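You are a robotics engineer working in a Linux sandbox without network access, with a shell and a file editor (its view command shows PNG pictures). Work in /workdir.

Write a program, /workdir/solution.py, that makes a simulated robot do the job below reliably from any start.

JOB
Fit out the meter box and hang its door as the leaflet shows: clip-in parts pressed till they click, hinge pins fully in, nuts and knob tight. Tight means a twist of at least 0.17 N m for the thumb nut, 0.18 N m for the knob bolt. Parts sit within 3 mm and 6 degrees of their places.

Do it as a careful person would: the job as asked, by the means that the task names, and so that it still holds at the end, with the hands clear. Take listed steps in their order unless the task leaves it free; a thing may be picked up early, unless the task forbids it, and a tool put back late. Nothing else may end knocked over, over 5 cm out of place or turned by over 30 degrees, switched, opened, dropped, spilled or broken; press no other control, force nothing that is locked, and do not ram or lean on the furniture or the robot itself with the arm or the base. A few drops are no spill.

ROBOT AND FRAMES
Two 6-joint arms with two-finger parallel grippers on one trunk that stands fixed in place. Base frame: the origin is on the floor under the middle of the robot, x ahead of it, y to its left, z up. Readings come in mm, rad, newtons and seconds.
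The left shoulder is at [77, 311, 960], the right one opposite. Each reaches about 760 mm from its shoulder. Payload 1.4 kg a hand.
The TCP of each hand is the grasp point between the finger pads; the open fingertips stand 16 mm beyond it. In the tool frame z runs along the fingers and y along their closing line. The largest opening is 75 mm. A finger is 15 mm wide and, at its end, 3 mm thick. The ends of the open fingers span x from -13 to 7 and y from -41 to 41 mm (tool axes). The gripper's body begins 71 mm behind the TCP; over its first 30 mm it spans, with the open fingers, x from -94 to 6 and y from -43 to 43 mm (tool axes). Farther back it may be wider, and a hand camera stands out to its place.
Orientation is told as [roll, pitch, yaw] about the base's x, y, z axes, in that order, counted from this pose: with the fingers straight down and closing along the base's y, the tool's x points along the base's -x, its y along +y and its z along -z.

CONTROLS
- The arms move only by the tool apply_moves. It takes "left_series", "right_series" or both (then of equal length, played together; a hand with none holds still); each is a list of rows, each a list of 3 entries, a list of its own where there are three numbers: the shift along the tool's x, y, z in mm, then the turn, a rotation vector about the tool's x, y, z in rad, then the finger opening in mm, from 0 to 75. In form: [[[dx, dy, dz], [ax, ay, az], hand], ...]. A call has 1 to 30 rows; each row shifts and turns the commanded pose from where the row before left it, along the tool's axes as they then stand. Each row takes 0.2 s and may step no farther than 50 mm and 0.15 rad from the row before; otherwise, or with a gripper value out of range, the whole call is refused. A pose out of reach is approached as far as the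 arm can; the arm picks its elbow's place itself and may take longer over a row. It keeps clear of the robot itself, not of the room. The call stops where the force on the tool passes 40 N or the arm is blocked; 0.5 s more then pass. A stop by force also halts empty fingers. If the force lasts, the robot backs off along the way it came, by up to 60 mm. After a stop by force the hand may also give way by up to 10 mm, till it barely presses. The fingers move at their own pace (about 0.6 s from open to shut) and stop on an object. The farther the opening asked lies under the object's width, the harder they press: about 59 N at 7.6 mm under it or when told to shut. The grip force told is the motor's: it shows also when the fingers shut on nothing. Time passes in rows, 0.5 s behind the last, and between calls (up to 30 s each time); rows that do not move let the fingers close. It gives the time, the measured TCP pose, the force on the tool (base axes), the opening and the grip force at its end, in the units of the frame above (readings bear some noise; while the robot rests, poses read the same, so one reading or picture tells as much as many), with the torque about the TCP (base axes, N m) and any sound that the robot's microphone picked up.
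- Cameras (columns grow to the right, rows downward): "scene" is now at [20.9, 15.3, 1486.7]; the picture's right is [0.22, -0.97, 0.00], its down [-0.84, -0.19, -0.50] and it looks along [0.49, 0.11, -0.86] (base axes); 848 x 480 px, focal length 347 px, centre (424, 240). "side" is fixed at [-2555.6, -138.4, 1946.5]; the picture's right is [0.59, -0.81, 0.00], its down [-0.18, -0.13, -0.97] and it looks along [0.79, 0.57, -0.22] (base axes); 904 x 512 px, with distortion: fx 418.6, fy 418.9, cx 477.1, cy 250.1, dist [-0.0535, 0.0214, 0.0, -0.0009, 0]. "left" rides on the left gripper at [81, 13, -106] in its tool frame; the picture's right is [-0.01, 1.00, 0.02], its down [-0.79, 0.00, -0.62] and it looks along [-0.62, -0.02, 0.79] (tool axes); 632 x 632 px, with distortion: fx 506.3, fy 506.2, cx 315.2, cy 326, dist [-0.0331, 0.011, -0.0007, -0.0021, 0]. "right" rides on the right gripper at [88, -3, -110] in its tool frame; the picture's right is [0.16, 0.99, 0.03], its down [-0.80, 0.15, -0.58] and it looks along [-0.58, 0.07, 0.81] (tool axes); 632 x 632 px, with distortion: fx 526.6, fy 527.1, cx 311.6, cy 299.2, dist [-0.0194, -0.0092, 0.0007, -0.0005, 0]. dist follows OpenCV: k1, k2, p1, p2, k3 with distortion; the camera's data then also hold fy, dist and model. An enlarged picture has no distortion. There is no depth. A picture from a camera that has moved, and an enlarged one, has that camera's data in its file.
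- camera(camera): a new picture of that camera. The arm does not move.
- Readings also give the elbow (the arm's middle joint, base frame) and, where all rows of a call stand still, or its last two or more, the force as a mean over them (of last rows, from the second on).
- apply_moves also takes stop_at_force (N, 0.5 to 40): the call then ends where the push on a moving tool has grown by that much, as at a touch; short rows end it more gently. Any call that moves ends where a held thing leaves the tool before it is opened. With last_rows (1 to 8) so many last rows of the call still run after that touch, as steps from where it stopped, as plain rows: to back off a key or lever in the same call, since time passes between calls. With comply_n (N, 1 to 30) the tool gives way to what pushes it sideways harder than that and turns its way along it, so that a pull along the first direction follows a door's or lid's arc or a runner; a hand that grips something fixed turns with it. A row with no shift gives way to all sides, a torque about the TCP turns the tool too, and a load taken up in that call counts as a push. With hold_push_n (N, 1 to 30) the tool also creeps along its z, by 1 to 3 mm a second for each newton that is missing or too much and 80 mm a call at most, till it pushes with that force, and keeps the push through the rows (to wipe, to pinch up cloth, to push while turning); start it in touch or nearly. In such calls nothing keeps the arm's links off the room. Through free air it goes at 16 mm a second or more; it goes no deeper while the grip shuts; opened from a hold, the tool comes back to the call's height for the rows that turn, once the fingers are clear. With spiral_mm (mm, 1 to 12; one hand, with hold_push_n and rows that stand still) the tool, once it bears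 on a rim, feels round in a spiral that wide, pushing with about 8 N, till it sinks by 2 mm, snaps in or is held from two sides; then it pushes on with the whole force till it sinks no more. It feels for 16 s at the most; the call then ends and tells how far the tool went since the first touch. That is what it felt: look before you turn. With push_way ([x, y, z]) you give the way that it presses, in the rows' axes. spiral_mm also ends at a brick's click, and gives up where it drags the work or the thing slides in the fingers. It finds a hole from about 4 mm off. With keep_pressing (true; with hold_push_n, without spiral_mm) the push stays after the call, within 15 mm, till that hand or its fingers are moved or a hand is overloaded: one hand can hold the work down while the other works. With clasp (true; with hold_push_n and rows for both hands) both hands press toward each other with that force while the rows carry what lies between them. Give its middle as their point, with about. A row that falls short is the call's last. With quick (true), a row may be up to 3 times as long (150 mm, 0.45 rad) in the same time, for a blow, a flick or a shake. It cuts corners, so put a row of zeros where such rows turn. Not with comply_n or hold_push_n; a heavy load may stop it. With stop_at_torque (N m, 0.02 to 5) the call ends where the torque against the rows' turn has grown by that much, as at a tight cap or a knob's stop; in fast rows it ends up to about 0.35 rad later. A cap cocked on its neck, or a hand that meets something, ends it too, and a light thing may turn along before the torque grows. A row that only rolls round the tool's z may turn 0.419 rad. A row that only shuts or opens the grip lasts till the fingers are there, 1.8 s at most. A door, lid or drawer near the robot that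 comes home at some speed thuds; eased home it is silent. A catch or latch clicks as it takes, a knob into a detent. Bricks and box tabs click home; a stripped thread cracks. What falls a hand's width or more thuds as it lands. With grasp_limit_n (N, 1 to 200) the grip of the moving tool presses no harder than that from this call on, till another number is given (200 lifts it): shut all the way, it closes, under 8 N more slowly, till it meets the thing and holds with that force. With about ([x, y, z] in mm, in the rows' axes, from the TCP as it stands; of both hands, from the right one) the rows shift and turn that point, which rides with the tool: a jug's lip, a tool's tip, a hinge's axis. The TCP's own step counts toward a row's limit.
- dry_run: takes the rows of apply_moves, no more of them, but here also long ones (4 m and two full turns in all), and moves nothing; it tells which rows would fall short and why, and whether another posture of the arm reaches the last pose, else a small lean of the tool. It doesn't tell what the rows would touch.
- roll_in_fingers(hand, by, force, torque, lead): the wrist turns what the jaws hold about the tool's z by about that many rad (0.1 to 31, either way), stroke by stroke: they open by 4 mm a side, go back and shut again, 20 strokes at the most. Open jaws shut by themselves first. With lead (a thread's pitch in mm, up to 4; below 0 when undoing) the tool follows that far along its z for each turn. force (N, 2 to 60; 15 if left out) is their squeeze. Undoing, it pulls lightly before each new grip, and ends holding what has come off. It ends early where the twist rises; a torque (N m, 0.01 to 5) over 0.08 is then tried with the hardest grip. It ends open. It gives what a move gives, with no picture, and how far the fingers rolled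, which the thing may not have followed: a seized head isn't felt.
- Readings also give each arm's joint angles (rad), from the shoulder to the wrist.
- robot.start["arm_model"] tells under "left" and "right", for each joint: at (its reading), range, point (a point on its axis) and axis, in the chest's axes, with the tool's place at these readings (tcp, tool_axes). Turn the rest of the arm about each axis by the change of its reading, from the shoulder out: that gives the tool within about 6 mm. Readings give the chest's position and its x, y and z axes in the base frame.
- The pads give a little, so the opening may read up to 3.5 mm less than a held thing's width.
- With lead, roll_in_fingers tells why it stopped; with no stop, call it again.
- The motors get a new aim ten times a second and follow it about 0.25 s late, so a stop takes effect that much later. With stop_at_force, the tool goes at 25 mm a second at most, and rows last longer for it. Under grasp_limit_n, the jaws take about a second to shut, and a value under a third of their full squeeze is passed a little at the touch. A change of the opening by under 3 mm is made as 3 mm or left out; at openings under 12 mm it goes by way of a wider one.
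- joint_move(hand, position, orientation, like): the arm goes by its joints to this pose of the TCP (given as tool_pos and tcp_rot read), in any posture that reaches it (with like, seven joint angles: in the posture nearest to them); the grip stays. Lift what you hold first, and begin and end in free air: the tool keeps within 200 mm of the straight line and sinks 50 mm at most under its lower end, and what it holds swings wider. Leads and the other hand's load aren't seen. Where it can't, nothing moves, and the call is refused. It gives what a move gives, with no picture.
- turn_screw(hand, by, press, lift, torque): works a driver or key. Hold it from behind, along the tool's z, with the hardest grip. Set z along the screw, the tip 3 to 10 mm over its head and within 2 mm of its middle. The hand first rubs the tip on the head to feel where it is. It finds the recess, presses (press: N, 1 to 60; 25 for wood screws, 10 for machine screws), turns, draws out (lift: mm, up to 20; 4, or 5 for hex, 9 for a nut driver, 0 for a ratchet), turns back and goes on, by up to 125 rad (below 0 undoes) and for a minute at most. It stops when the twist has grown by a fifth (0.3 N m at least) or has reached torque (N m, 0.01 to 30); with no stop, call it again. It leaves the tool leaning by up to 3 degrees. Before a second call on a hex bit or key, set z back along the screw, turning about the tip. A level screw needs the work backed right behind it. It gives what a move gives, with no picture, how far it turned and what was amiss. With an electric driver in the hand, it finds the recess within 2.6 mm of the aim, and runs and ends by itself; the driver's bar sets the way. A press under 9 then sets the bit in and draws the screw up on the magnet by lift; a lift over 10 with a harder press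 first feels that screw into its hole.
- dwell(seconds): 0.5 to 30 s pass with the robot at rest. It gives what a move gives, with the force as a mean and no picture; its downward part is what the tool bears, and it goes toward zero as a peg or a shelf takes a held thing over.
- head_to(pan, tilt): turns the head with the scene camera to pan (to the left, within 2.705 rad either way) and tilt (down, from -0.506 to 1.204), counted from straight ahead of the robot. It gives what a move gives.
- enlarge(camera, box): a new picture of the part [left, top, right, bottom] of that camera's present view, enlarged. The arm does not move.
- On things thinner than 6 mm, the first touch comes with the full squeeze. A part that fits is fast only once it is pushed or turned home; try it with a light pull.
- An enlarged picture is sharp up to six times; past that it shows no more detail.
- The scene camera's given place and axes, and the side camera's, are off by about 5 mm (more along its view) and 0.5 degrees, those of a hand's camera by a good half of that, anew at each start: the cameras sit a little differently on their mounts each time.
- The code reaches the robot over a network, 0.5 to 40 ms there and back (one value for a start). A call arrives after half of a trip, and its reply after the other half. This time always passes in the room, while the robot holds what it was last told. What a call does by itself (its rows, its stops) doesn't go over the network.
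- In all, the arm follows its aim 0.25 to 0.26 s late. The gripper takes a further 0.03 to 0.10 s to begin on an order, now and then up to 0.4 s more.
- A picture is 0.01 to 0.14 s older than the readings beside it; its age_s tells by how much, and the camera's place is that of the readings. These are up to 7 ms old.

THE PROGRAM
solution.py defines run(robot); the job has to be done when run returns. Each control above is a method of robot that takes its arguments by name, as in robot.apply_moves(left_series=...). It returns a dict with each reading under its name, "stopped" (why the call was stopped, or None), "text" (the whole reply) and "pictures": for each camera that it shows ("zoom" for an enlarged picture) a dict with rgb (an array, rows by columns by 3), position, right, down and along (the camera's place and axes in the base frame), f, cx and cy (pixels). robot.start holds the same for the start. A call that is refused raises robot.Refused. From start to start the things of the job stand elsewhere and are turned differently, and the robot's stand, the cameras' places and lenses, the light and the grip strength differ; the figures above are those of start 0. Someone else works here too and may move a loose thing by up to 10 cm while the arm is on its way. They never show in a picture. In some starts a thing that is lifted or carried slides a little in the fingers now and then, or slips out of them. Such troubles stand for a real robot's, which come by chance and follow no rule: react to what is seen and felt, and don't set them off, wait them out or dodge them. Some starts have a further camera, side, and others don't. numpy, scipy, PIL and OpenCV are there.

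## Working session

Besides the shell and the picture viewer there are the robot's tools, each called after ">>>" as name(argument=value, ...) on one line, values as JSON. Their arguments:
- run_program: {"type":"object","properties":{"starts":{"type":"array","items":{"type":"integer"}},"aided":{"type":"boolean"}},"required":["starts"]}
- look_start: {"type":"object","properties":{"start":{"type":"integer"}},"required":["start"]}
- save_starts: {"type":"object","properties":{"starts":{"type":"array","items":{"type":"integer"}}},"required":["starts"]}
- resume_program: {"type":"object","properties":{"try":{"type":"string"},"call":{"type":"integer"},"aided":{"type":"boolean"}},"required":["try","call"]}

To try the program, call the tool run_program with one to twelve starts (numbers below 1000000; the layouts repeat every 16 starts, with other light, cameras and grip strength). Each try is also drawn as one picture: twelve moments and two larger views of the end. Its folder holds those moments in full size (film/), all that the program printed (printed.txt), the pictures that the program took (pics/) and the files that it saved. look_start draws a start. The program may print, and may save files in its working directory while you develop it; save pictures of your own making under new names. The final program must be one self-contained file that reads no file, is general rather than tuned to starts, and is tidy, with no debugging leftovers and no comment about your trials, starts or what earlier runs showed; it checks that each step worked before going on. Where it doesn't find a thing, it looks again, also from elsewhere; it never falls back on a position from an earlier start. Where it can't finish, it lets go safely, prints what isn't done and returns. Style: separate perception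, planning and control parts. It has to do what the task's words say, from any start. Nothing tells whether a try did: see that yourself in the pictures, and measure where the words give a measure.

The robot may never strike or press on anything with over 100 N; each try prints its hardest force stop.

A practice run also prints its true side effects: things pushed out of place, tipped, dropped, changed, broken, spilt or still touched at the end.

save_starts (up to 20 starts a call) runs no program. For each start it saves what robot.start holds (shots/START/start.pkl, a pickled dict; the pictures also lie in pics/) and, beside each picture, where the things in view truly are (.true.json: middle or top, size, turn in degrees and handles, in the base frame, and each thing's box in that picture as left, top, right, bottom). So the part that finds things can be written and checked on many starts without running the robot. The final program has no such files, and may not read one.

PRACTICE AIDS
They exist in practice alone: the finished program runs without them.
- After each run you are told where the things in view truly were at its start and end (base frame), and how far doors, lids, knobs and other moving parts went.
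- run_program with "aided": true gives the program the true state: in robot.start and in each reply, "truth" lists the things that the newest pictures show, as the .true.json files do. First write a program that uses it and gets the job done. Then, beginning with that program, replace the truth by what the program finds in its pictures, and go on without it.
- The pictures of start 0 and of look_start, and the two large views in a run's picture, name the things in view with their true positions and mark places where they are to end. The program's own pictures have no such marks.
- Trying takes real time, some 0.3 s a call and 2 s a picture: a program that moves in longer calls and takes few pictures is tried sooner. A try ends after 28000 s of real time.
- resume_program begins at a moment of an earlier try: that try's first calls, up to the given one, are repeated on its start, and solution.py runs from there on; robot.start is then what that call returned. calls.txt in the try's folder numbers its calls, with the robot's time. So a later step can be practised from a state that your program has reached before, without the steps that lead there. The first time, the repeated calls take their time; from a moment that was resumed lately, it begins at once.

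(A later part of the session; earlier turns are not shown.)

```bash
cd /workdir && cat src/d_fitting.py src/e_recognise.py
```

```text
# ======================================================================================
# Perception, part 1: fitting solid models to the edges in pictures.
# ======================================================================================

DIRECTIONS = 8


class View:
    """A picture without distortion, with the pose of its camera (x right, y down, z ahead)."""

    def __init__(self, picture, place=None):
        self.rgb, self.f = picture["rgb"], float(picture["f"])
        self.centre = np.array([picture["cx"], picture["cy"]]) - 0.5
        self.size = np.array(self.rgb.shape[1::-1])
        if picture.get("dist") is not None:
            wanted = np.array([[self.f, 0, self.centre[0]], [0, self.f, self.centre[1]], [0, 0, 1]])
            lens = wanted.copy()
            lens[1, 1] = picture["fy"]
            maps = cv2.initUndistortRectifyMap(lens, np.array(picture["dist"], float), None, wanted,
                                               self.rgb.shape[1::-1], cv2.CV_32FC1)
            self.rgb = cv2.remap(self.rgb, *maps, cv2.INTER_CUBIC, borderMode=cv2.BORDER_REPLICATE)
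        self.pose = camera_pose(picture) if place is None else place
        self.blockers = []

    @property
    def eye(self):
        return self.pose[:3, 3]

    def project(self, points):
        local = (np.asarray(points, float) - self.eye) @ self.pose[:3, :3]
        return local[..., :2] / np.maximum(local[..., 2:], 1e-3) * self.f + self.centre

    def ray(self, pixel):
        flat = (np.asarray(pixel, float) - self.centre) / self.f
        return unit(np.concatenate([flat, np.ones_like(flat[..., :1])], -1)) @ self.pose[:3, :3].T

    def at_height(self, pixel, z):
        ray = self.ray(pixel)
        return self.eye + ray * (z - self.eye[2]) / ray[..., 2:]

    def shows(self, pixels, border=4):
        return ((pixels > border) & (pixels < self.size - 1 - border)).all(-1)

    def pixels_per_mm(self, point):
        return self.f / max((point - self.eye) @ self.pose[:3, 2], 1.0)

    def area(self, body):
        return cv2.contourArea(cv2.convexHull(self.project(body.corners).astype(np.float32)))

    def reduced(self, factor):
        size = self.size // factor
        rgb = cv2.resize(self.rgb[:size[1] * factor, :size[0] * factor], size.tolist(), interpolation=cv2.INTER_AREA)
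        cx, cy = (self.centre + 0.5) / factor
        return View({"rgb": rgb, "f": self.f / factor, "cx": cx, "cy": cy}, self.pose)

    def tensor(self):
        """Products of the colour gradient's components, relative to the brightness round about."""
        image = cv2.GaussianBlur(self.rgb.astype(np.float32), (0, 0), 0.7)
        gx, gy = cv2.Sobel(image, -1, 1, 0, scale=0.125), cv2.Sobel(image, -1, 0, 1, scale=0.125)
        total = np.ones((1, 3))
        light = (cv2.blur(cv2.transform(image, total / 3), (25, 25)) + 30) ** 2
        return cv2.merge([cv2.transform(p, total) / light for p in (gx * gx, gx * gy, gy * gy)])

    def edge_maps(self):
        """For each of a few directions: how good an edge of that direction lies close to each pixel."""
        maps = []
        for angle in np.arange(DIRECTIONS) * math.pi / DIRECTIONS:
            c, s = math.cos(angle), math.sin(angle)
            across = cv2.transform(self.tensor, 5 * np.array([[c * c, 2 * c * s, s * s]]) - [4, 0, 4])
            strength = np.maximum(np.sqrt(np.maximum(across, 0)) - 0.01, 0)
            maps.append(cv2.GaussianBlur(cv2.dilate(strength / (strength + 0.04), None), (0, 0), 0.8))
        return np.array(maps) - 0.5 * np.mean(maps, 0)

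    def edge_profiles(self, pixels, normals, reach):
        """Along each normal, pixel by pixel: how good an edge peaks there (0 to 1), and its exact offset."""
        steps = np.arange(-reach - 1, reach + 2, dtype=np.float32)
        tangents = normals[:, ::-1] * [1, -1]
        line = pixels[:, None] + normals[:, None] * steps[:, None]
        t = sum(cv2.remap(self.tensor, (line + side * tangents[:, None]).astype(np.float32), None,
                          cv2.INTER_LINEAR, borderMode=cv2.BORDER_REPLICATE) for side in (-2, 0, 2)) / 3
        nx, ny = normals[:, :1].astype(np.float32), normals[:, 1:].astype(np.float32)
        across = np.maximum(t[..., 0] * nx * nx + 2 * t[..., 1] * nx * ny + t[..., 2] * ny * ny, 0)
        strength = np.sqrt(np.maximum(across - 5 * (t[..., 0] + t[..., 2] - across), 0))[:, 1:-1]
        slope = np.sqrt(across)
        before, here, after = slope[:, :-2], slope[:, 1:-1], slope[:, 2:]
        peak = (here > before) & (here >= after)
        offsets = steps[1:-1] + peak * 0.5 * (before - after) / np.minimum(before - 2 * here + after, -1e-9)
        strength = np.maximum(strength - 0.004, 0)
        rival = ndimage.maximum_filter1d(here, 9, axis=1)
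        return peak * strength / (0.7 * strength + 0.3 * rival + 0.025), offsets


def camera_pose(picture):
    u, _, vt = np.linalg.svd(np.column_stack([picture["right"], picture["down"], picture["along"]]))
    return pose(picture["position"], u @ vt)


def stitch(pictures):
    """Joins enlarged pictures of one camera into one."""
    f = min(p["f"] for p in pictures)
    centres = [np.array([p["cx"], p["cy"]]) for p in pictures]
    low = np.min([-c * f / p["f"] for p, c in zip(pictures, centres)], 0)
    high = np.max([(p["rgb"].shape[1::-1] - c) * f / p["f"] for p, c in zip(pictures, centres)], 0)
    width, height = np.rint(high - low).astype(int).tolist()
    canvas = np.zeros((height, width, 3), np.uint8)
    for picture, centre in zip(pictures, centres):
        k = f / picture["f"]
        matrix = np.column_stack([k * np.eye(2), k * (-0.5 - centre) - low - 0.5])
        padded = cv2.copyMakeBorder(picture["rgb"], 1, 1, 1, 1, cv2.BORDER_REPLICATE)
        cv2.warpAffine(padded, matrix, (width, height), canvas, borderMode=cv2.BORDER_TRANSPARENT)
    return {**pictures[0], "rgb": canvas, "f": f, "cx": -low[0], "cy": -low[1]}


def spread(shift, turn, axes=None):
    """Square root of a pose's covariance, from its deviations along and about three axes."""
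    axes = np.eye(3) if axes is None else axes[:3, :3]
    matrix = np.zeros((6, 6))
    matrix[:3, :3], matrix[3:, 3:] = axes * shift, axes * turn
    return matrix


def twist_pose(twist, pivot):
    """The motion that turns about the pivot by the twist's last three numbers and shifts by its first three."""
    return shifted(turned(np.eye(4), twist[3:], pivot), twist[:3])


def pose_twist(motion, pivot):
    return np.concatenate([apply(motion, pivot) - pivot, rotvec(motion)])


class EdgeSet:
    """The edge samples of some bodies that one view should show, and how they move with a twist."""

    def __init__(self, view, bodies, blockers, pivot, limit):
        found = [np.zeros((0, 8))]
        for number, body in enumerate(bodies):
            index, points, weights = body.visible_edges(view.eye)
            tangents = body.shape.tangents[index] @ body.pose[:3, :3].T
            found.append(np.column_stack([points, tangents, weights, np.full(len(index), number)]))
        found = np.vstack(found)
        found = found[view.shows(view.project(found[:, :3]))]
        found = found[thin_out(len(found), 2 * limit)]
        for number, other in enumerate([*bodies, *blockers, *view.blockers]):
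            found = found[(found[:, 7] == number) | ~other.hides(found[:, :3], view.eye)]
        found = found[thin_out(len(found), limit)]
        self.points, self.weights = found[:, :3], found[:, 6]
        self.pixels = view.project(self.points)
        self.normals = unit(view.project(self.points + 0.1 * found[:, 3:6]) - self.pixels)[:, ::-1] * [-1, 1]
        local = (self.points - view.eye) @ view.pose[:3, :3]
        depth = -np.sum(self.normals * local[:, :2], 1) / local[:, 2]
        gain = (np.column_stack([self.normals, depth]) * view.f / local[:, 2:]) @ view.pose[:3, :3].T
        self.slopes = np.hstack([gain, cross(self.points - pivot, gain)])


def thin_out(count, limit):
    return np.arange(count) if count <= limit else np.linspace(0, count - 1, limit).astype(int)


class Fit:
    """What `align` found: the motion, the share of edges that agree, and the information about the twist."""

    def __init__(self, twist, pivot, score, information, samples):
        self.twist, self.pivot, self.motion = twist, pivot, twist_pose(twist, pivot)
        self.score, self.information, self.samples = score, information, samples


def _attraction(quality, offsets, width):
    """For each place on each profile: the pull of the best edge near by, and that edge's offset."""
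    pull, target = np.zeros_like(quality), offsets.copy()
    count = quality.shape[1]
    reach = min(int(2.2 * width) + 1, count - 1)
    for step in range(-reach, reach + 1):
        source, here = slice(max(step, 0), count + min(step, 0)), slice(max(-step, 0), count + min(-step, 0))
        candidate = quality[:, source] * np.float32(math.exp(-0.5 * (step / width) ** 2))
        np.copyto(target[:, here], offsets[:, source], where=candidate > pull[:, here])
        np.maximum(pull[:, here], candidate, out=pull[:, here])
    return pull, target


def _descend(slopes, weights, quality, offsets, centre, tries, widths):
    """Iterated edge matching from many first guesses at once, on the linearised problem."""
    count, size = slopes.shape
    reach = quality.shape[1] // 2
    rows = np.arange(count) * quality.shape[1] + reach
    products = (slopes[:, :, None] * slopes[:, None, :]).reshape(count, -1)
    for width in widths:
        pull, target = _attraction(quality, offsets, width)
        for _ in range(3):
            where = rows + np.clip(np.rint(tries @ slopes.T), -reach, reach).astype(int)
            gain = pull.ravel()[where] * (weights * min(1.0, 60 / weights.sum()) / width ** 2)
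            matrix = (gain @ products).reshape(-1, size, size) + np.eye(size)
            tries = np.linalg.solve(matrix, ((gain * target.ravel()[where]) @ slopes - centre)[..., None])[..., 0]
        where = rows + np.clip(np.rint(tries @ slopes.T), -reach, reach).astype(int)
        agreement = pull.ravel()[where] * weights
        merit = agreement.sum(1) / weights.sum() - 0.003 * np.sum((tries + centre) ** 2, 1)
        order = np.argsort(-merit)[:max(1, len(tries) // 2)]
        tries = tries[order]
    return tries[0], agreement[order[0]]


def align(views, bodies, uncertainty, pivot=None, blockers=(), tries=120, limit=500):
    """Finds the one rigid motion of the bodies that lays their edges on those in the views.

    `uncertainty` (6 x n, see `spread`) tells how far the twist about the pivot may be from zero.
    """
    pivot = bodies[0].middle if pivot is None else pivot
    random = np.random.default_rng(0)
    state = np.zeros(uncertainty.shape[1])
    for scatter, count in ((1.2, tries), (0.3, tries // 4), (0.0, 1)):
        motion = twist_pose(uncertainty @ state, pivot)
        moved = [body.at(motion @ body.pose) for body in bodies]
        sets = [EdgeSet(view, moved, blockers, apply(motion, pivot), limit if count == 1 else limit // 2)
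                for view in views]
        slopes, weights = np.vstack([s.slopes for s in sets]), np.concatenate([s.weights for s in sets])
        if weights.sum() < 5:
            return Fit(np.zeros(6), pivot, 0.0, np.zeros((6, 6)), 0)
        wander = scatter * float(np.percentile(np.linalg.norm(slopes @ uncertainty, axis=1), 80))
        reach = int(min(2.5 * wander + 6, 150))
        profiles = [view.edge_profiles(s.pixels, s.normals, reach) for view, s in zip(views, sets) if len(s.pixels)]
        guesses = scatter * random.standard_normal((max(count, 1), len(state)))
        guesses[0] = 0
        widths = [w for w in (12.0, 6.0, 3.0) if w < wander] + [1.8, 1.2]
        step, agreement = _descend(slopes @ uncertainty, weights, np.vstack([p[0] for p in profiles]),
                                   np.vstack([p[1] for p in profiles]), state, guesses, widths)
        state += step
    information = slopes.T @ (slopes * agreement[:, None]) * min(1.0, 60 / weights.sum())
    return Fit(uncertainty @ state, pivot, float(agreement.sum() / weights.sum()), information, len(weights))



def align_widely(view, bodies, uncertainty, pivot, blockers=()):
    """`align` for a large uncertainty: first on a reduced picture, from several starting places."""
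    random, coarse = np.random.default_rng(0), view.reduced(2)
    best, best_score = np.eye(4), -1.0
    for attempt in range(10):
        start = twist_pose(uncertainty @ random.standard_normal(uncertainty.shape[1]) * 0.5 * (attempt > 0), pivot)
        for share in (0.7, 0.25):
            fit = align([coarse], [body.at(start @ body.pose) for body in bodies], share * uncertainty, pivot, blockers, 300)
            start = fit.motion @ start
        if fit.score > best_score:
            best, best_score = start, fit.score
        if best_score > 0.5:
            break
    fit = align([view], [body.at(best @ body.pose) for body in bodies], spread(2.0, 0.008), apply(best, pivot), blockers)
    return Fit(pose_twist(fit.motion @ best, pivot), pivot, fit.score, fit.information, fit.samples)


def slide(view, body, reach):
    """Slides a body level, by up to `reach` pixels, to where its edges agree best: the score and the body."""
    index, points, weights = body.visible_edges(view.eye, 160)
    pixels = view.project(points)
    along = view.project(points + 0.1 * body.shape.tangents[index] @ body.pose[:3, :3].T) - pixels
    direction = np.rint(np.arctan2(along[:, 0], -along[:, 1]) * DIRECTIONS / math.pi).astype(int) % DIRECTIONS
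    inside = view.shows(pixels, reach)
    column, row = np.rint(pixels[inside] - reach).astype(int).T
    windows = np.lib.stride_tricks.sliding_window_view(view.edge_maps, (2 * reach + 1,) * 2, (1, 2))
    scores = np.tensordot(weights[inside].astype(np.float32), windows[direction[inside], row, column], 1)
    shift = np.array(np.unravel_index(scores.argmax(), scores.shape))[::-1] - reach
    middle = view.at_height(view.project(body.middle) + shift, body.middle[2])
    return float(scores.max() / weights.sum()), body.at(shifted(body.pose, middle - body.middle))


# ======================================================================================
# Perception, part 2: finding the loose parts by colour and outline.
# ======================================================================================

def ramp(value, none, full):
    return np.clip((value - none) / (full - none), 0, 1)


def surroundings(values):
    """The median over a wide area round each pixel, for values between -3 and 3."""
    levels = np.clip(128 + 40 * values[::4, ::4], 0, 255).astype(np.uint8)
    return (cv2.resize(cv2.medianBlur(levels, 31), values.shape[::-1]).astype(np.float32) - 128) / 40


def colour_maps(view, grey):
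    """For each of the kit's colours, how well each pixel has it; `grey` is how steel looks."""
    red, green, blue = cv2.split(np.log((view.rgb + np.float32(8)) / (grey + 8).astype(np.float32)))
    redness, yellowness, light = red - green, green - blue, green - surroundings(green)
    tint, golden = np.hypot(redness, yellowness), yellowness - np.maximum(surroundings(yellowness), 0.25)
    glint = ramp(light, 0.25, 0.5) * ramp(green, 0.5, 0.7) * ramp(yellowness, 0.1, 0.2)
    maps = {"black": ramp(light, -0.25, -0.55) * ramp(tint, 0.28, 0.14),
            "white": ramp(tint, 0.2, 0.11) * ramp(green, -0.5, 0.2),
            "steel": ramp(tint, 0.2, 0.11) * ramp(green, -1.0, -0.3),
            "green": ramp(redness, -0.15, -0.35),
            "yellow": ramp(golden, 0.25, 0.5) * ramp(green, -0.6, 0.0),
            "brass": np.maximum(ramp(golden, 0.1, 0.3) * ramp(redness, -0.15, 0.0), glint),
            "brown": ramp(redness, 0.15, 0.28) * ramp(green, -0.25, -0.5)}
    return {**maps, "ivory": maps["white"], "iron": maps["black"]}


def silhouette(view, bodies):
    mask = np.zeros(view.size[::-1], np.uint8)
    for _, corners in layers(bodies):
        paint(mask, view.project(corners), 1)
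    return mask


Guess = collections.namedtuple("Guess", "score body leaning doubt")


def best_first(guesses):
    return sorted(guesses, key=lambda guess: -guess.score)


class Finder:
    """Looks for parts in one view of the bench; `ground` is what they may be lying on."""

    def __init__(self, view, box, grey, ground):
        self.view, self.ground, self.box = view, ground, box
        self.coarse, self.coarser = view.reduced(2), view.reduced(6)
        self.colours = colour_maps(self.coarse, grey)

    def find(self, kind, count, known):
        """The best guesses for up to `count` parts of a kind, apart from the known bodies."""
        guesses = [guess for site in self._sites(kind, 2 * count + 7, known) for guess in self._guesses(kind, site)]
        guesses = best_first(guesses)[:8 + 6 * count]
        found = []
        for guess in best_first(self.refine(kind, g, known) for g in guesses if g.score > 0.35 * guesses[0].score):
            if len(found) < count and self._covered(guess.body, [other.body for other in found]) < 0.3:
                found.append(guess)
        return found

    def refine(self, kind, guess, known):
        """Fits a guess to the sharp picture, keeping it on the ground."""
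        body = guess.body
        turn = min(2.5 / body.radius, 0.14)
        lean = max(turn, 0.1 * (not kind.large)) if guess.leaning else 0.004
        near = [other for other in known if other.distance(body.middle) < body.radius + 40]
        for share in (1.0, 0.3):
            fit = align([self.view], [body], share * spread([1.5, 1.5, 0.5], [lean, lean, turn]), None, near, 40)
            body = self._settled(body.at(fit.motion @ body.pose))
        score = fit.score * self._size_credit(body) * self._colour_share(kind, body, near)
        return guess._replace(score=score - guess.doubt - 0.12 * self._topples(body), body=body)

    def _sites(self, kind, count, known):
        """Pixels about which there is much of the kind's colour, and no known thing to account for it."""
        view = self.coarse
        free = np.zeros(view.size[::-1], np.float32)
        paint(free, view.project(self.box.world(rectangle(1150, (BENCH_FRONT - 10, BOARD_Y[1] + 60 * kind.large), BOARD_TOP))), 1.0)
        alike = ("black", "iron", "hole", "ink") if kind.colour == "black" else (kind.colour,)
        alike += ("white", "ivory", "steel") if kind.colour in ("white", "steel") else ()
        for item, corners in layers([body for body in known if body.radius > 70], True):
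            if item.colour != "wood":
                paint(free, view.project(corners), 0.3 * (item.colour not in alike))
        free *= 1 - cv2.dilate(silhouette(view, [body for body in known if body.radius <= 70]), None)
        size = np.sort(kind.shape.high - kind.shape.low)[1] * self.box.scale * view.pixels_per_mm(self.box.middle)
        amount = self.colours[kind.colour] * free
        amount = cv2.blur(cv2.blur(amount, (int(size),) * 2), (7, 7)) - 0.6 * cv2.blur(amount, (int(3 * size),) * 2)
        enough = max(0.04, 0.2 * amount.max())
        for _ in range(count):
            _, most, _, site = cv2.minMaxLoc(amount)
            if most > enough:
                yield np.array(site, float)
                cv2.circle(amount, site, int(0.7 * size), 0.0, -1)

    def _guesses(self, kind, site):
        """The likeliest few ways in which a part might lie at a site."""
        view = self.coarser if kind.large else self.coarse
        spot = self.coarse.at_height(site, self.box.pose[2, 3] - 4)
        radius = kind.shape.radius * self.box.scale

        def attempt(middle, rotation, reach, leaning, doubt):
            body = Body(kind.shape, pose(middle - rotation @ kind.shape.middle * self.box.scale, rotation), self.box.scale)
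            score, body = slide(view, body, math.ceil(reach * view.pixels_per_mm(spot)))
            return Guess(score * self._size_credit(body) - doubt / 2, body, leaning, doubt)

        guesses = best_first(attempt(spot, rotation, 5 + 0.3 * radius, leaning, doubt)
                             for rotation, leaning, doubt in self._attitudes(kind, spot, radius))
        best = [guess for guess in guesses if not guess.leaning][:4]
        for guess in [guess for guess in guesses if guess.leaning][:3]:
            for turn in itertools.product((0.25, 0.25, 0.12), (X, -X, Y, -Y, Z, -Z)):
                rotation = rot(turn[0] * turn[1] * (0.2 if kind.large else 1)) @ guess.body.pose[:3, :3]
                guess = best_first([guess, attempt(guess.body.middle, rotation, 3, True, guess.doubt)])[0]
            best.append(guess)
        return [guess._replace(score=guess.score * self._colour_share(kind, guess.body)) for guess in best]

    def _attitudes(self, kind, spot, radius):
        """Each way of lying flat, and of leaning where the ground has a step, with how unlikely it is."""
        ring = circle(1.0, 0.0, sides=48)
        heights = self.ground.height(spot + (radius + 12) * ring)
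        axis = cross(unit((heights - heights.mean()) @ ring), Z)
        leans = [0.0]
        if np.ptp(heights) > 5:
            leans += [0.12] if kind.large else [0.3, 0.6, 0.9]
        steps = 2 * round(min(max(0.9 * radius, 18), 72) / 2)
        for lean, (rank, rest) in itertools.product(leans, enumerate(kind.rests)):
            folds = len(kind.alike) if abs(rest[2, 2]) > 0.9 else 1
            doubt = 0.04 * (lean > 0) + 0.06 * (rank > 1 and not kind.round)
            for step in range(1 if folds >= 12 else math.ceil(steps / folds)):
                yield rot(lean * axis) @ rot(Z * 2 * math.pi * step / steps) @ rest, lean > 0, doubt

    def _settled(self, body):
        """The body moved along its line of sight to the lowest place where it is not sunk in the ground."""
        ray = body.middle - self.view.eye
        points = body.world(body.shape.points[thin_out(len(body.shape.points), 300)])
        shifts = np.arange(body.corners[:, 2].min() - self.ground.bench, -110, -0.5)[:, None] * ray / -ray[2]
        moved = points + shifts[:, None]
        sunk = (self.ground.height(moved, -2) - moved[..., 2]).max(1)
        first = np.argmax(sunk < 0.5)
        return body.at(shifted(body.pose, shifts[first] + np.clip(sunk[first], 0, 0.5) * ray / ray[2]))

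    def _topples(self, body):
        """From 0, where the body's middle lies over what bears it, to 1, where it lies well outside."""
        points = body.world(body.shape.points)
        gaps = points[:, 2] - self.ground.height(points, 2)
        feet = cv2.convexHull(points[gaps < max(gaps.min(), 0) + 2, :2].astype(np.float32))
        return float(ramp(-cv2.pointPolygonTest(feet, body.middle[:2].tolist(), True), 1, 3))

    def _size_credit(self, body):
        """Favours a guess that accounts for more of the picture."""
        _, width, length = np.sort(body.shape.high - body.shape.low) * body.scale * self.view.pixels_per_mm(body.middle)
        return min(self.view.area(body) / (width * length), 1.0) ** 0.3

    def _patch(self, body):
        """The window of the coarse view round a body, and its corner."""
        pixels = self.coarse.project(body.corners)
        low = np.clip(pixels.min(0) - 6, 0, self.coarse.size - 2).astype(int)
        high = np.clip(pixels.max(0) + 7, low + 1, self.coarse.size).astype(int)
        return (slice(low[1], high[1]), slice(low[0], high[0])), low

    def _colour_share(self, kind, body, others=()):
        """How well the colours bear a guess out: right ones inside, others round it, no second part in its place."""
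        window, corner = self._patch(body)
        names = ["outside", "any", *self.colours]
        labels = np.zeros(self.coarse.rgb[window].shape[:2], np.uint8)
        for item, corners in layers([body], True):
            if isinstance(item, Piece) or body.pose[:3, :3] @ item.normal @ (self.view.eye - corners[0]) > 0:
                paint(labels, self.coarse.project(corners) - corner, names.index(item.colour) if item.colour in names else 1)
        right = sum(self.colours[names[k]][window][labels == k].sum() for k in np.unique(labels) if k > 1)
        ring = (cv2.dilate(labels, None, iterations=4) > 0) & (cv2.dilate(labels, None) == 0)
        spill = self.colours[kind.colour][window][ring].sum() / max(ring.sum(), 1)
        taken = self._covered(body, [other for other in others if other.radius <= 70])
        return float(ramp(right / max((labels > 1).sum(), 1), 0, 0.65) * (1 - 0.7 * spill) * ramp(taken, 0.7, 0.25))

    def _covered(self, body, others):
        if not others:
            return 0.0
        own = silhouette(self.coarse, [body])
        return np.count_nonzero(own & silhouette(self.coarse, others)) / max(np.count_nonzero(own), 1)
```

```bash
cd /workdir && cat src/f_calibration.py src/g_planning.py src/h_control.py
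```

```text
# ======================================================================================
# Perception, part 3: where the hands and the cameras truly are.
# ======================================================================================

PLAY = -np.array([0.16, 0.08, 0.05, 0.03, 0.05, 0.06]) * DEG
Posture = collections.namedtuple("Posture", "reading strain")


class Calibration:
    """A Kalman filter over the box's place and size, the cameras' mounts and the errors of the joint readings.

    A joint's true angle is its reading plus a fixed offset, a sag under the arm's weight, some play against the
    way it is strained, and a small remainder (the trim) that holds only near the latest look.
    """

    def __init__(self, box, mounts):
        fields = {"box": ([*box.pose[:3, 3], yaw_of(box.pose), box.scale], [25, 25, 25, 0.04, 0.04]),
                  "scene": (np.zeros(6), [6, 6, 9, 0.01, 0.01, 0.01])}
        for hand in HANDS:
            fields[hand] = np.zeros(6), [3, 3, 3.5, 0.005, 0.005, 0.005]
            fields[hand, "offset"] = np.zeros(6), np.array([1.5, 1.5, 2, 3, 3, 3]) * DEG
            fields[hand, "play"] = PLAY, np.full(6, 0.08 * DEG)
            fields[hand, "sag"] = np.zeros(6), np.full(6, 0.3 * DEG / 500)
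            fields[hand, "trim"] = np.zeros(6), np.zeros(6)
        ends = np.cumsum([len(mean) for mean, _ in fields.values()])
        self.slot = {name: slice(end - len(mean), end) for (name, (mean, _)), end in zip(fields.items(), ends)}
        self.state = np.concatenate([mean for mean, _ in fields.values()])
        self.covariance = np.diag(np.concatenate([deviation for _, deviation in fields.values()]) ** 2)
        self.mounts = mounts

    def __getitem__(self, name):
        return self.state[self.slot[name]]

    @property
    def box(self):
        *position, yaw, scale = self["box"]
        return Body(BOX, pose(position, rot(yaw * Z)), scale)

    def mount(self, camera):
        """A hand camera's pose in its tool's frame; the scene camera's in the room."""
        return self.mounts[camera] @ pose(self[camera][:3], rot(self[camera][3:]))

    def error(self, hand, posture):
        """True joint angles less their readings."""
        return (self[hand, "offset"] + self[hand, "trim"] + self[hand, "play"] * posture.strain
                + self[hand, "sag"] * jacobian(hand, posture.reading)[2])

    def tool(self, hand, posture):
        return forward(hand, posture.reading + self.error(hand, posture))

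    def settle(self, *names):
        """From now on these fields count as known."""
        for name in names:
            self.covariance[self.slot[name]] = self.covariance[:, self.slot[name]] = 0

    def forget_trim(self, hand):
        slot = self.slot[hand, "trim"]
        self.settle((hand, "trim"))
        self.state[slot] = 0
        self.covariance[slot, slot] = np.diag(np.array([0.1, 0.1, 0.15, 0.2, 0.2, 0.2]) * DEG) ** 2

    def _slopes(self, predict):
        state, here = self.state, predict()
        slopes = np.zeros((6, len(state)))
        for index in np.flatnonzero(np.diag(self.covariance)):
            self.state = state.copy()
            self.state[index] += 1e-6
            slopes[:, index] = (predict() - here) / 1e-6
        self.state = state
        return here, slopes

    def observe(self, camera, view, bodies, pivot, noise, least, blockers=()):
        """Learns from one picture of bodies whose places are known but for `noise` (see `spread`).

        `camera()` gives the camera's pose among these bodies by the filter's state. Gives the fit's score.
        """
        view.pose = camera()

        def predict():
            return pose_twist(view.pose @ inverse(camera()), pivot)

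        noise = noise @ noise.T
        expected, slopes = self._slopes(predict)
        doubt = 1.5 * np.linalg.cholesky(slopes @ self.covariance @ slopes.T + noise)
        wide = norm(doubt[:3]) > 12
        fit = align_widely(view, bodies, doubt, pivot, blockers) if wide else align([view], bodies, doubt, pivot, blockers)
        if fit.score >= least:
            noise, before = noise + np.linalg.inv(fit.information + np.diag([1e-4] * 3 + [1] * 3)), self.state
            for again in range(2 * wide, -1, -1):
                gain = self.covariance @ slopes.T @ np.linalg.inv(slopes @ self.covariance @ slopes.T + noise)
                self.state = before + gain @ (fit.twist - expected + slopes @ (self.state - before))
                if again:
                    expected, slopes = self._slopes(predict)
            keep = np.eye(len(before)) - gain @ slopes
            self.covariance = keep @ self.covariance @ keep.T + gain @ noise @ gain.T
            view.pose = camera()
        return fit.score


# ======================================================================================
# Planning: grasps, places to set a part down between grasps, and ways through the air.
# ======================================================================================

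FINGERTIP = FINGER_SECTIONS[0][0]
HOVER = 28.0
PARKED = {"left": pose((190, 470, 1000), rot(Z * 30 * DEG) @ TOOL_DOWN),
          "right": pose((190, -400, 1000), rot(Z * -15 * DEG) @ TOOL_DOWN)}
Grasp = collections.namedtuple("Grasp", "hand tool width")
Transfer = collections.namedtuple("Transfer", "grasp place final")


@functools.lru_cache(maxsize=None)
def grasp_table(kind, scale):
    """All sound grasps on a kind: the tool's poses in the part's frame, the widths and how poorly each holds."""
    body, rows = Body(kind.shape, np.eye(4), scale), []
    grid = np.array(list(itertools.product(np.linspace(-0.45, 0.45, 10), repeat=2)))
    for hold in kind.holds:
        along, height, width = cross(hold.across, Z), hold.z[1] - hold.z[0], hold.width * scale
        middle = np.array([*hold.at, np.mean(hold.z)]) * scale
        face = middle + grid @ np.array([along * min(hold.length, 30), Z * height]) * scale
        balls = gripper_balls(round(width + 2), (90, 0, -118))
        for angle, side, depth in itertools.product(np.arange(-172.5, 181, 7.5) * DEG, (1, -1), (1.5, 4, 6.5, 10)):
            rotation = frame(side * hold.across, math.sin(angle) * along - math.cos(angle) * Z)
            tool = pose(middle - rotation @ (0, 0, FINGERTIP - depth), rotation)
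            x, _, z = apply(inverse(tool), face).T
            on_pad = (z < FINGERTIP) & (z > -5) & (x < FINGER_FRONT) & (x > -6 - 0.5 * (FINGERTIP - z))
            area = on_pad.mean() * min(hold.length, 30) * height
            if area > 30 and (body.distance(apply(tool, balls[:, :3])) - balls[:, 3]).min() > 0:
                rows.append((tool, width, 2.5 * ramp(area, min(0.95 * hold.length * height, 150), 30)))
    tools, widths, flaws = map(np.array, zip(*rows))
    turns = kind.alike[:len(kind.alike) // 2] if kind.round else kind.alike[:1]
    return (turns[:, None] @ tools).reshape(-1, 4, 4), np.tile(widths, len(turns)), np.tile(flaws, len(turns))


def lifted(tools, height):
    tools = np.array(tools)
    tools[..., 2, 3] += height
    return tools


class Space:
    """The room that the hands have: over the relief, short of the leaflet behind the box and of the bench's ends."""

    MARGINS = (0, 1, 2, 3, 4, 6, 8, 11, 15, 19, 24, 30, 38, 48)

    def __init__(self, relief, home, cameras):
        self.relief, self.home, self.cameras = relief, home, cameras

    def balls(self, hand, opening, load=None):
        balls = gripper_balls(round(opening), self.cameras[hand]).copy()
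        balls[:, 3] += 0.015 * np.linalg.norm(balls[:, ::2] - (0, FINGERTIP), axis=1)
        if load is None:
            return balls
        points = load.world(load.shape.points[thin_out(len(load.shape.points), 200)])
        return np.vstack([balls, np.column_stack([points, np.zeros(len(points))])])

    def clearance(self, tools, balls, steps=(-2, 0, 1, 2, 3, 5)):
        """For each tool pose, how far the balls keep from the relief (up to the last step), and from the bounds."""
        points = (balls[:, :3] @ np.swapaxes(tools[:, :3, :3], 1, 2) + tools[:, None, :3, 3]).astype(np.float32)
        cells, free = self.relief.cells(points), np.full(points.shape[:2], -999.0, np.float32)
        over = points[..., 2] - balls[:, 3].astype(np.float32) - np.float32(self.relief.bench)
        for step in steps:
            margins = np.abs(np.subtract.outer(balls[:, 3] + step, self.MARGINS)).argmin(1)
            for number in np.unique(margins):
                some = np.flatnonzero(margins == number)
                heights = self.relief.grown(self.MARGINS[number]).ravel()[cells[:, some]]
                free[:, some] = np.maximum(free[:, some], np.minimum(over[:, some] - heights / np.float32(10), step))
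        x, y, z = np.moveaxis(self.home.local(points), -1, 0)
        bounds = np.minimum(np.maximum(BOARD_Y[1] + 12 + 0.2 * z - y, np.abs(x) - 300), 640 - x) - balls[:, 3]
        return np.column_stack([free.min(1), bounds.min(1)])

    def route(self, hand, start, goal, opening, load=None):
        """Joint waypoints from one posture to another, by the lowest way that keeps clear."""
        balls, steps = self.balls(hand, opening, load), (0, 3, 6, 12)
        ends = np.array([forward(hand, start), forward(hand, goal)])
        at_ends = self.clearance(ends, balls, steps)
        best, least = None, math.inf
        for corners in self._detours(hand, start, goal, ends):
            tools = np.array([forward(hand, a + (b - a) * share) for a, b in zip(corners, corners[1:])
                              for share in np.linspace(0, 1, 2 + int(sweep(b - a) / 14))])
            away = np.linalg.norm(tools[:, None, :3, 3] - ends[:, :3, 3], axis=2)
            needed = np.minimum((at_ends - 2.5 + 0.15 * np.maximum(away - 60, 0)[..., None]).min(1), 11)
            lack = float((needed - self.clearance(tools, balls, steps)).max())
            if lack < least:
                best, least = corners, lack
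            if lack <= 0:
                break
        return best if least < 8 else None

    def _detours(self, hand, start, goal, ends):
        yield [start, goal]
        for rise, back in sorted(itertools.product((0, 20, 45, 75, 110, 150), (0, 50, 110)), key=sum):
            height = ends[:, 2, 3].max() + rise
            ups = [reachable_near(hand, lifted(end, (height - end[2, 3]) * share)) for end in ends for share in (0.5, 1)]
            backs = [reachable_near(hand, shifted(forward(hand, up), -back * X)) for up in ups[1::2] if back]
            yield [start, ups[0], ups[1], *backs, ups[3], ups[2], goal]


def sweep(turns):
    """About how far (mm) the gripper's outermost points go with these turns of the joints."""
    return norm(turns * [500, 450, 300, 220, 180, 200])


def reachable_near(hand, tool):
    """Joints for a tool pose, leaning the tool outward about its TCP if it is out of reach."""
    side = cross(unit((tool[:3, 3] - ARM_BASE[hand]) * [1, 1, 0]), Z)
    leans = np.arange(0, 0.7, 0.02)
    joints, margins = solve_joints(hand, [turned(tool, lean * side, tool[:3, 3]) for lean in leans])
    return np.clip(joints[np.argmax(np.minimum(margins, 0.1) - 0.05 * leans)], JOINT_LOW + 0.05, JOINT_HIGH - 0.05)


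class Planner:
    """Finds the cheapest chain of picks and puts that takes a part from where it lies to one of some places."""

    PICK_COST = 4.0

    def __init__(self, kind, scale, space, offsets):
        self.tools, self.widths, self.flaws = grasp_table(kind, scale)
        self.space, self.offsets = space, offsets

    def _reach_costs(self, place):
        """For each hand and grasp at one place, the cost of the posture."""
        tools = place @ self.tools
        costs = np.full((2, len(tools)), np.inf)
        some = np.flatnonzero(tools[:, 2, 2] < -0.1)
        lean = np.arccos(-tools[some, 2, 2].clip(-1, 1)) ** 2
        for number, hand in enumerate(HANDS):
            if norm(place[:2, 3] - ARM_BASE[hand][:2]) < 820:
                margin = np.minimum(*(solve_joints(hand, lifted(tools[some], rise), self.offsets[hand])[1] + 0.001 * rise
                                      for rise in (0, HOVER)))
                costs[number, some] = np.where(margin > 0.09, 2 * ramp(margin, 0.25, 0.09) + lean, np.inf)
        return costs

    def _crowding_costs(self, place, costs, spare):
        """Adds the cost of coming close to things, with the fingers opened by `spare`."""
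        for (number, hand), width in itertools.product(enumerate(HANDS), np.unique(self.widths)):
            some = np.flatnonzero(np.isfinite(costs[number]) & (self.widths == width))
            balls = self.space.balls(hand, min(width + spare, 75))
            if len(some):
                costs[number, some], before = np.inf, costs[number].copy()
                some = some[self.space.clearance(place @ self.tools[some], balls[::-5], (0,)).min(1) >= 0]
                free = self.space.clearance(place @ self.tools[some], balls).min(1)
                costs[number, some] = before[some] + np.where(free > 0, 4 * ramp(free, 5, 0) ** 2, np.inf)
        return costs

    def first_transfer(self, start, goals, stops, goal_flaws=0.0, start_flaws=0.0):
        """The first pick and put of the best chain, or None. `stops` are places where the part may be set down."""
        places = [start, *goals, *stops]
        costs = np.array([self._reach_costs(place) for place in places]) + self.flaws / 2
        tilts = np.abs((np.array(places)[:, None, 2, :3] * self.tools[:, :3, 1]).sum(-1))
        costs[0] += np.where(tilts[0] < 0.65, 6 * tilts[0] ** 2, np.inf) + start_flaws
        costs[1:1 + len(goals)] += goal_flaws
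        costs[1 + len(goals):] += np.where(tilts[1 + len(goals):, None] < 0.1, 0, np.inf)
        costs, checked = costs.reshape(len(places), -1), set()
        while True:
            chain = self._cheapest_chain(costs, len(goals))
            if not chain:
                return None
            fresh = {0, *(place for _, place in chain)} - checked
            if not fresh:
                number, index = divmod(chain[0][0], len(self.tools))
                grasp = Grasp(HANDS[number], self.tools[index], self.widths[index])
                return Transfer(grasp, places[chain[0][1]], len(chain) == 1)
            for place in fresh:
                self._crowding_costs(places[place], costs[place].reshape(2, -1), 5 if 0 < place <= len(goals) else 7)
            checked |= fresh

    def _cheapest_chain(self, costs, goal_count):
        """Pairs of grasp and place that lead from place 0 to a goal."""
        to_go = np.full(len(costs), np.inf)
        to_go[1:1 + goal_count] = 0
        stages = []
        for _ in range(4):
            onward = costs + to_go[:, None]
            totals = costs + onward.min(0) + self.PICK_COST
            to_go = totals.min(1)
            stages.append((to_go[0], totals.argmin(1), onward))
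            to_go[0] = np.inf
            if min(stage[0] for stage in stages) < to_go.min() + self.PICK_COST:
                break
        length = int(np.argmin([stage[0] for stage in stages]))
        chain, place = [], 0
        for _, grasps, onward in stages[length::-1] if np.isfinite(stages[length][0]) else []:
            chain.append((grasps[place], int(onward[:, grasps[place]].argmin())))
            place = chain[-1][1]
        return chain


def viewing_postures(hand, mount, box, count):
    """Postures, as unlike as can be, from which a hand's camera sees the box from a safe height."""
    random, tools = np.random.default_rng(0), []
    for _ in range(2500):
        rotation = rot(Z * random.uniform(-1.9, 1.9)) @ rot(np.append(random.uniform(-0.6, 0.6, 2), 0)) @ TOOL_DOWN
        sight = rotation @ apply(mount, (0, -30, random.uniform(270, 400)))
        tools.append(pose(box.world((*random.uniform(-40, 40, 2), 20)) - sight, rotation))
    joints, margins = solve_joints(hand, tools)
    joints = joints[(margins > 0.22) & (np.array(tools)[:, 2, 3] > box.world((0, 0, RIM))[2] + 85)]
    chosen = [joints[np.argmin(np.linalg.norm(joints - np.median(joints, 0), axis=1))]]
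    while len(chosen) < count:
        chosen.append(joints[np.argmax(np.linalg.norm((joints[:, None] - chosen) * [2, 2, 1, 1, 1, 0.5], axis=2).min(1))])
    return chosen


# ======================================================================================
# Control, part 1: moving the soft arms.  Each joint acts as a spring with friction, so the
# commanded pose is set ahead of the wanted one by what friction, load and push will take.
# ======================================================================================

STIFFNESS = np.array([80e3, 80e3, 80e3, 10e3, 10e3, 10e3])
Waypoint = collections.namedtuple("Waypoint", "joints torques")


class Trouble(Exception):
    """An action did not come out as it should."""


def friction(joints):
    return np.array([0.24, 0.5 + 0.6 * abs(math.sin(joints[1])), 0.5, 0.38, 0.38, 0.38]) * DEG


def eased(count):
    """Shares of a way, one for each row, that start and end gently."""
    t = np.arange(1, count + 1) / count
    return t - 0.85 * np.sin(2 * math.pi * t) / (2 * math.pi)


class Arm:
    def __init__(self, robot, hand, calibration):
        self.robot, self.hand, self.calibration = robot, hand, calibration
        self.command, self.in_step, self.sounds = None, False, ""
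        self.note(robot.start)
        self.opening = min(self.width, 75.0)
        self.target, self.torques = self.joints, np.zeros(6)
        self.load, self.weight = None, 0.0

    def note(self, reply):
        """Takes this arm's readings from a reply; after a stop the commanded pose is no longer known exactly."""
        read = pose_from_reading(reply[self.hand + "_tool_pos"], reply[self.hand + "_tcp_rot"])
        if self.command is None or reply["stopped"]:
            self.command, self.in_step = read, False
        reading, aim = solve_joints(self.hand, [read, self.command])[0]
        self.posture = Posture(reading, np.clip((aim - reading) / friction(reading), -1, 1))
        self.width = reply[self.hand + "_gripper_width"]
        self.sounds += reply.get("text", "")

    @property
    def joints(self):
        return self.posture.reading + self.calibration.error(self.hand, self.posture)

    @property
    def tool(self):
        return forward(self.hand, self.joints)

    def solve(self, tool):
        return solve_joints(self.hand, tool, self.calibration[self.hand, "offset"])

    def get_in_step(self):
        """Makes the commanded pose a known one again. The hand has to be in free air."""
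        reply = self.robot.joint_move(hand=self.hand, position=self.command[:3, 3].tolist(),
                                      orientation=angles_of(self.command))
        self.in_step = True
        self.note(reply)
        self.target = self.joints

    def rows(self, waypoints):
        """The rows of apply_moves that lead through the waypoints."""
        rows, reached, heading = [], self.joints, self.posture.strain
        error, last = reached - self.posture.reading, solve_joints(self.hand, self.command)[0]
        for joints, torques in waypoints:
            moving = np.abs(joints - reached) > 0.05 * DEG
            heading, reached = np.where(moving, np.sign(joints - reached), heading), np.where(moving, joints, reached)
            lead = heading * friction(joints) + (torques + self.weight * jacobian(self.hand, joints)[2]) / STIFFNESS
            error = self.calibration.error(self.hand, Posture(joints - error, np.clip(lead / friction(joints), -1, 1)))
            aim = np.clip(joints - error + lead, JOINT_LOW + 0.02, JOINT_HIGH - 0.02)
            aim[2] = max(aim[2], FOREARM_BEND + 0.12)
            distance, angle = gap(self.command, forward(self.hand, aim))
            count = 1 + int(max(distance / 46, angle / 0.138))
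            for step in range(1, count + 1):
                command = forward(self.hand, last + (aim - last) * step / count)
                change = inverse(self.command) @ command
                rows.append([change[:3, 3].tolist(), rotvec(change).tolist(), self.opening])
                self.command = command
            last, self.target, self.torques = aim, joints, torques
        return rows

    def line(self, goal, force=(0, 0, 0), at=None, moment=(0, 0, 0), speed=40.0):
        """Waypoints straight to a tool pose, building up a force (at a point; else at the TCP) and a moment."""
        start = forward(self.hand, self.target)
        lever = np.zeros(3) if at is None else at - goal[:3, 3]
        torques = np.concatenate([force, moment + cross(lever, force)]) @ jacobian(self.hand, self.solve(goal)[0])
        distance, angle = gap(start, goal)
        strain = np.abs((torques - self.torques) / STIFFNESS).max()
        shares = eased(min(2 + int(max(distance, 150 * angle, 200 * strain) / (0.2 * speed)), 26))
        joints, margins = self.solve([blend(start, goal, share) for share in shares])
        if margins[-1] < 0.01:
            raise Trouble("a pose is out of reach")
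        return [Waypoint(q, self.torques + share * (torques - self.torques)) for q, share in zip(joints, shares)]

    def glide(self, goal, *push, **options):
        path = self.line(goal, *push, **options)
        drive({self: path + path[-1:]})

    def home_in(self, goal, tolerance=0.8, **options):
        """Goes to a pose in free air, and corrects what the readings show to be left."""
        self.glide(goal, **options)
        for _ in range(3):
            if gap(self.tool, goal)[0] > tolerance:
                self.target = self.joints
                self.glide(goal, speed=5.0)

    def fly(self, corners):
        """Goes through joint postures at a steady pace."""
        lengths = np.cumsum([0] + [sweep(b - a) + 1e-6 for a, b in zip(corners, corners[1:])])
        marks = np.union1d(lengths[1:], lengths[-1] * eased(3 + int(lengths[-1] / (25 if self.weight > 1 else 36))))
        path = np.column_stack([np.interp(marks, lengths, column) for column in np.transpose(corners)])
        drive({self: [Waypoint(joints, np.zeros(6)) for joints in path]})

    def set_fingers(self, opening, **options):
        self.opening = float(np.clip(opening, 0, 75))
        play({self: [[[0, 0, 0], [0, 0, 0], self.opening]] * 2}, **options)


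def drive(paths, **options):
    """Takes one arm, or both together, through waypoints."""
    play({arm: arm.rows(path) for arm, path in paths.items()}, **options)


def play(series, **options):
    count = max(len(rows) for rows in series.values())
    series = {arm: rows + [[[0, 0, 0], [0, 0, 0], arm.opening]] * (count - len(rows)) for arm, rows in series.items()}
    for first in range(0, count, 30):
        robot = next(iter(series)).robot
        reply = robot.apply_moves(**{arm.hand + "_series": rows[first:first + 30] for arm, rows in series.items()}, **options)
        for arm in series:
            arm.note(reply)
            if reply["stopped"]:
                arm.target, arm.torques = arm.joints, np.zeros(6)
        if reply["stopped"]:
            raise Trouble(f"the move was stopped: {reply['stopped']}")
```

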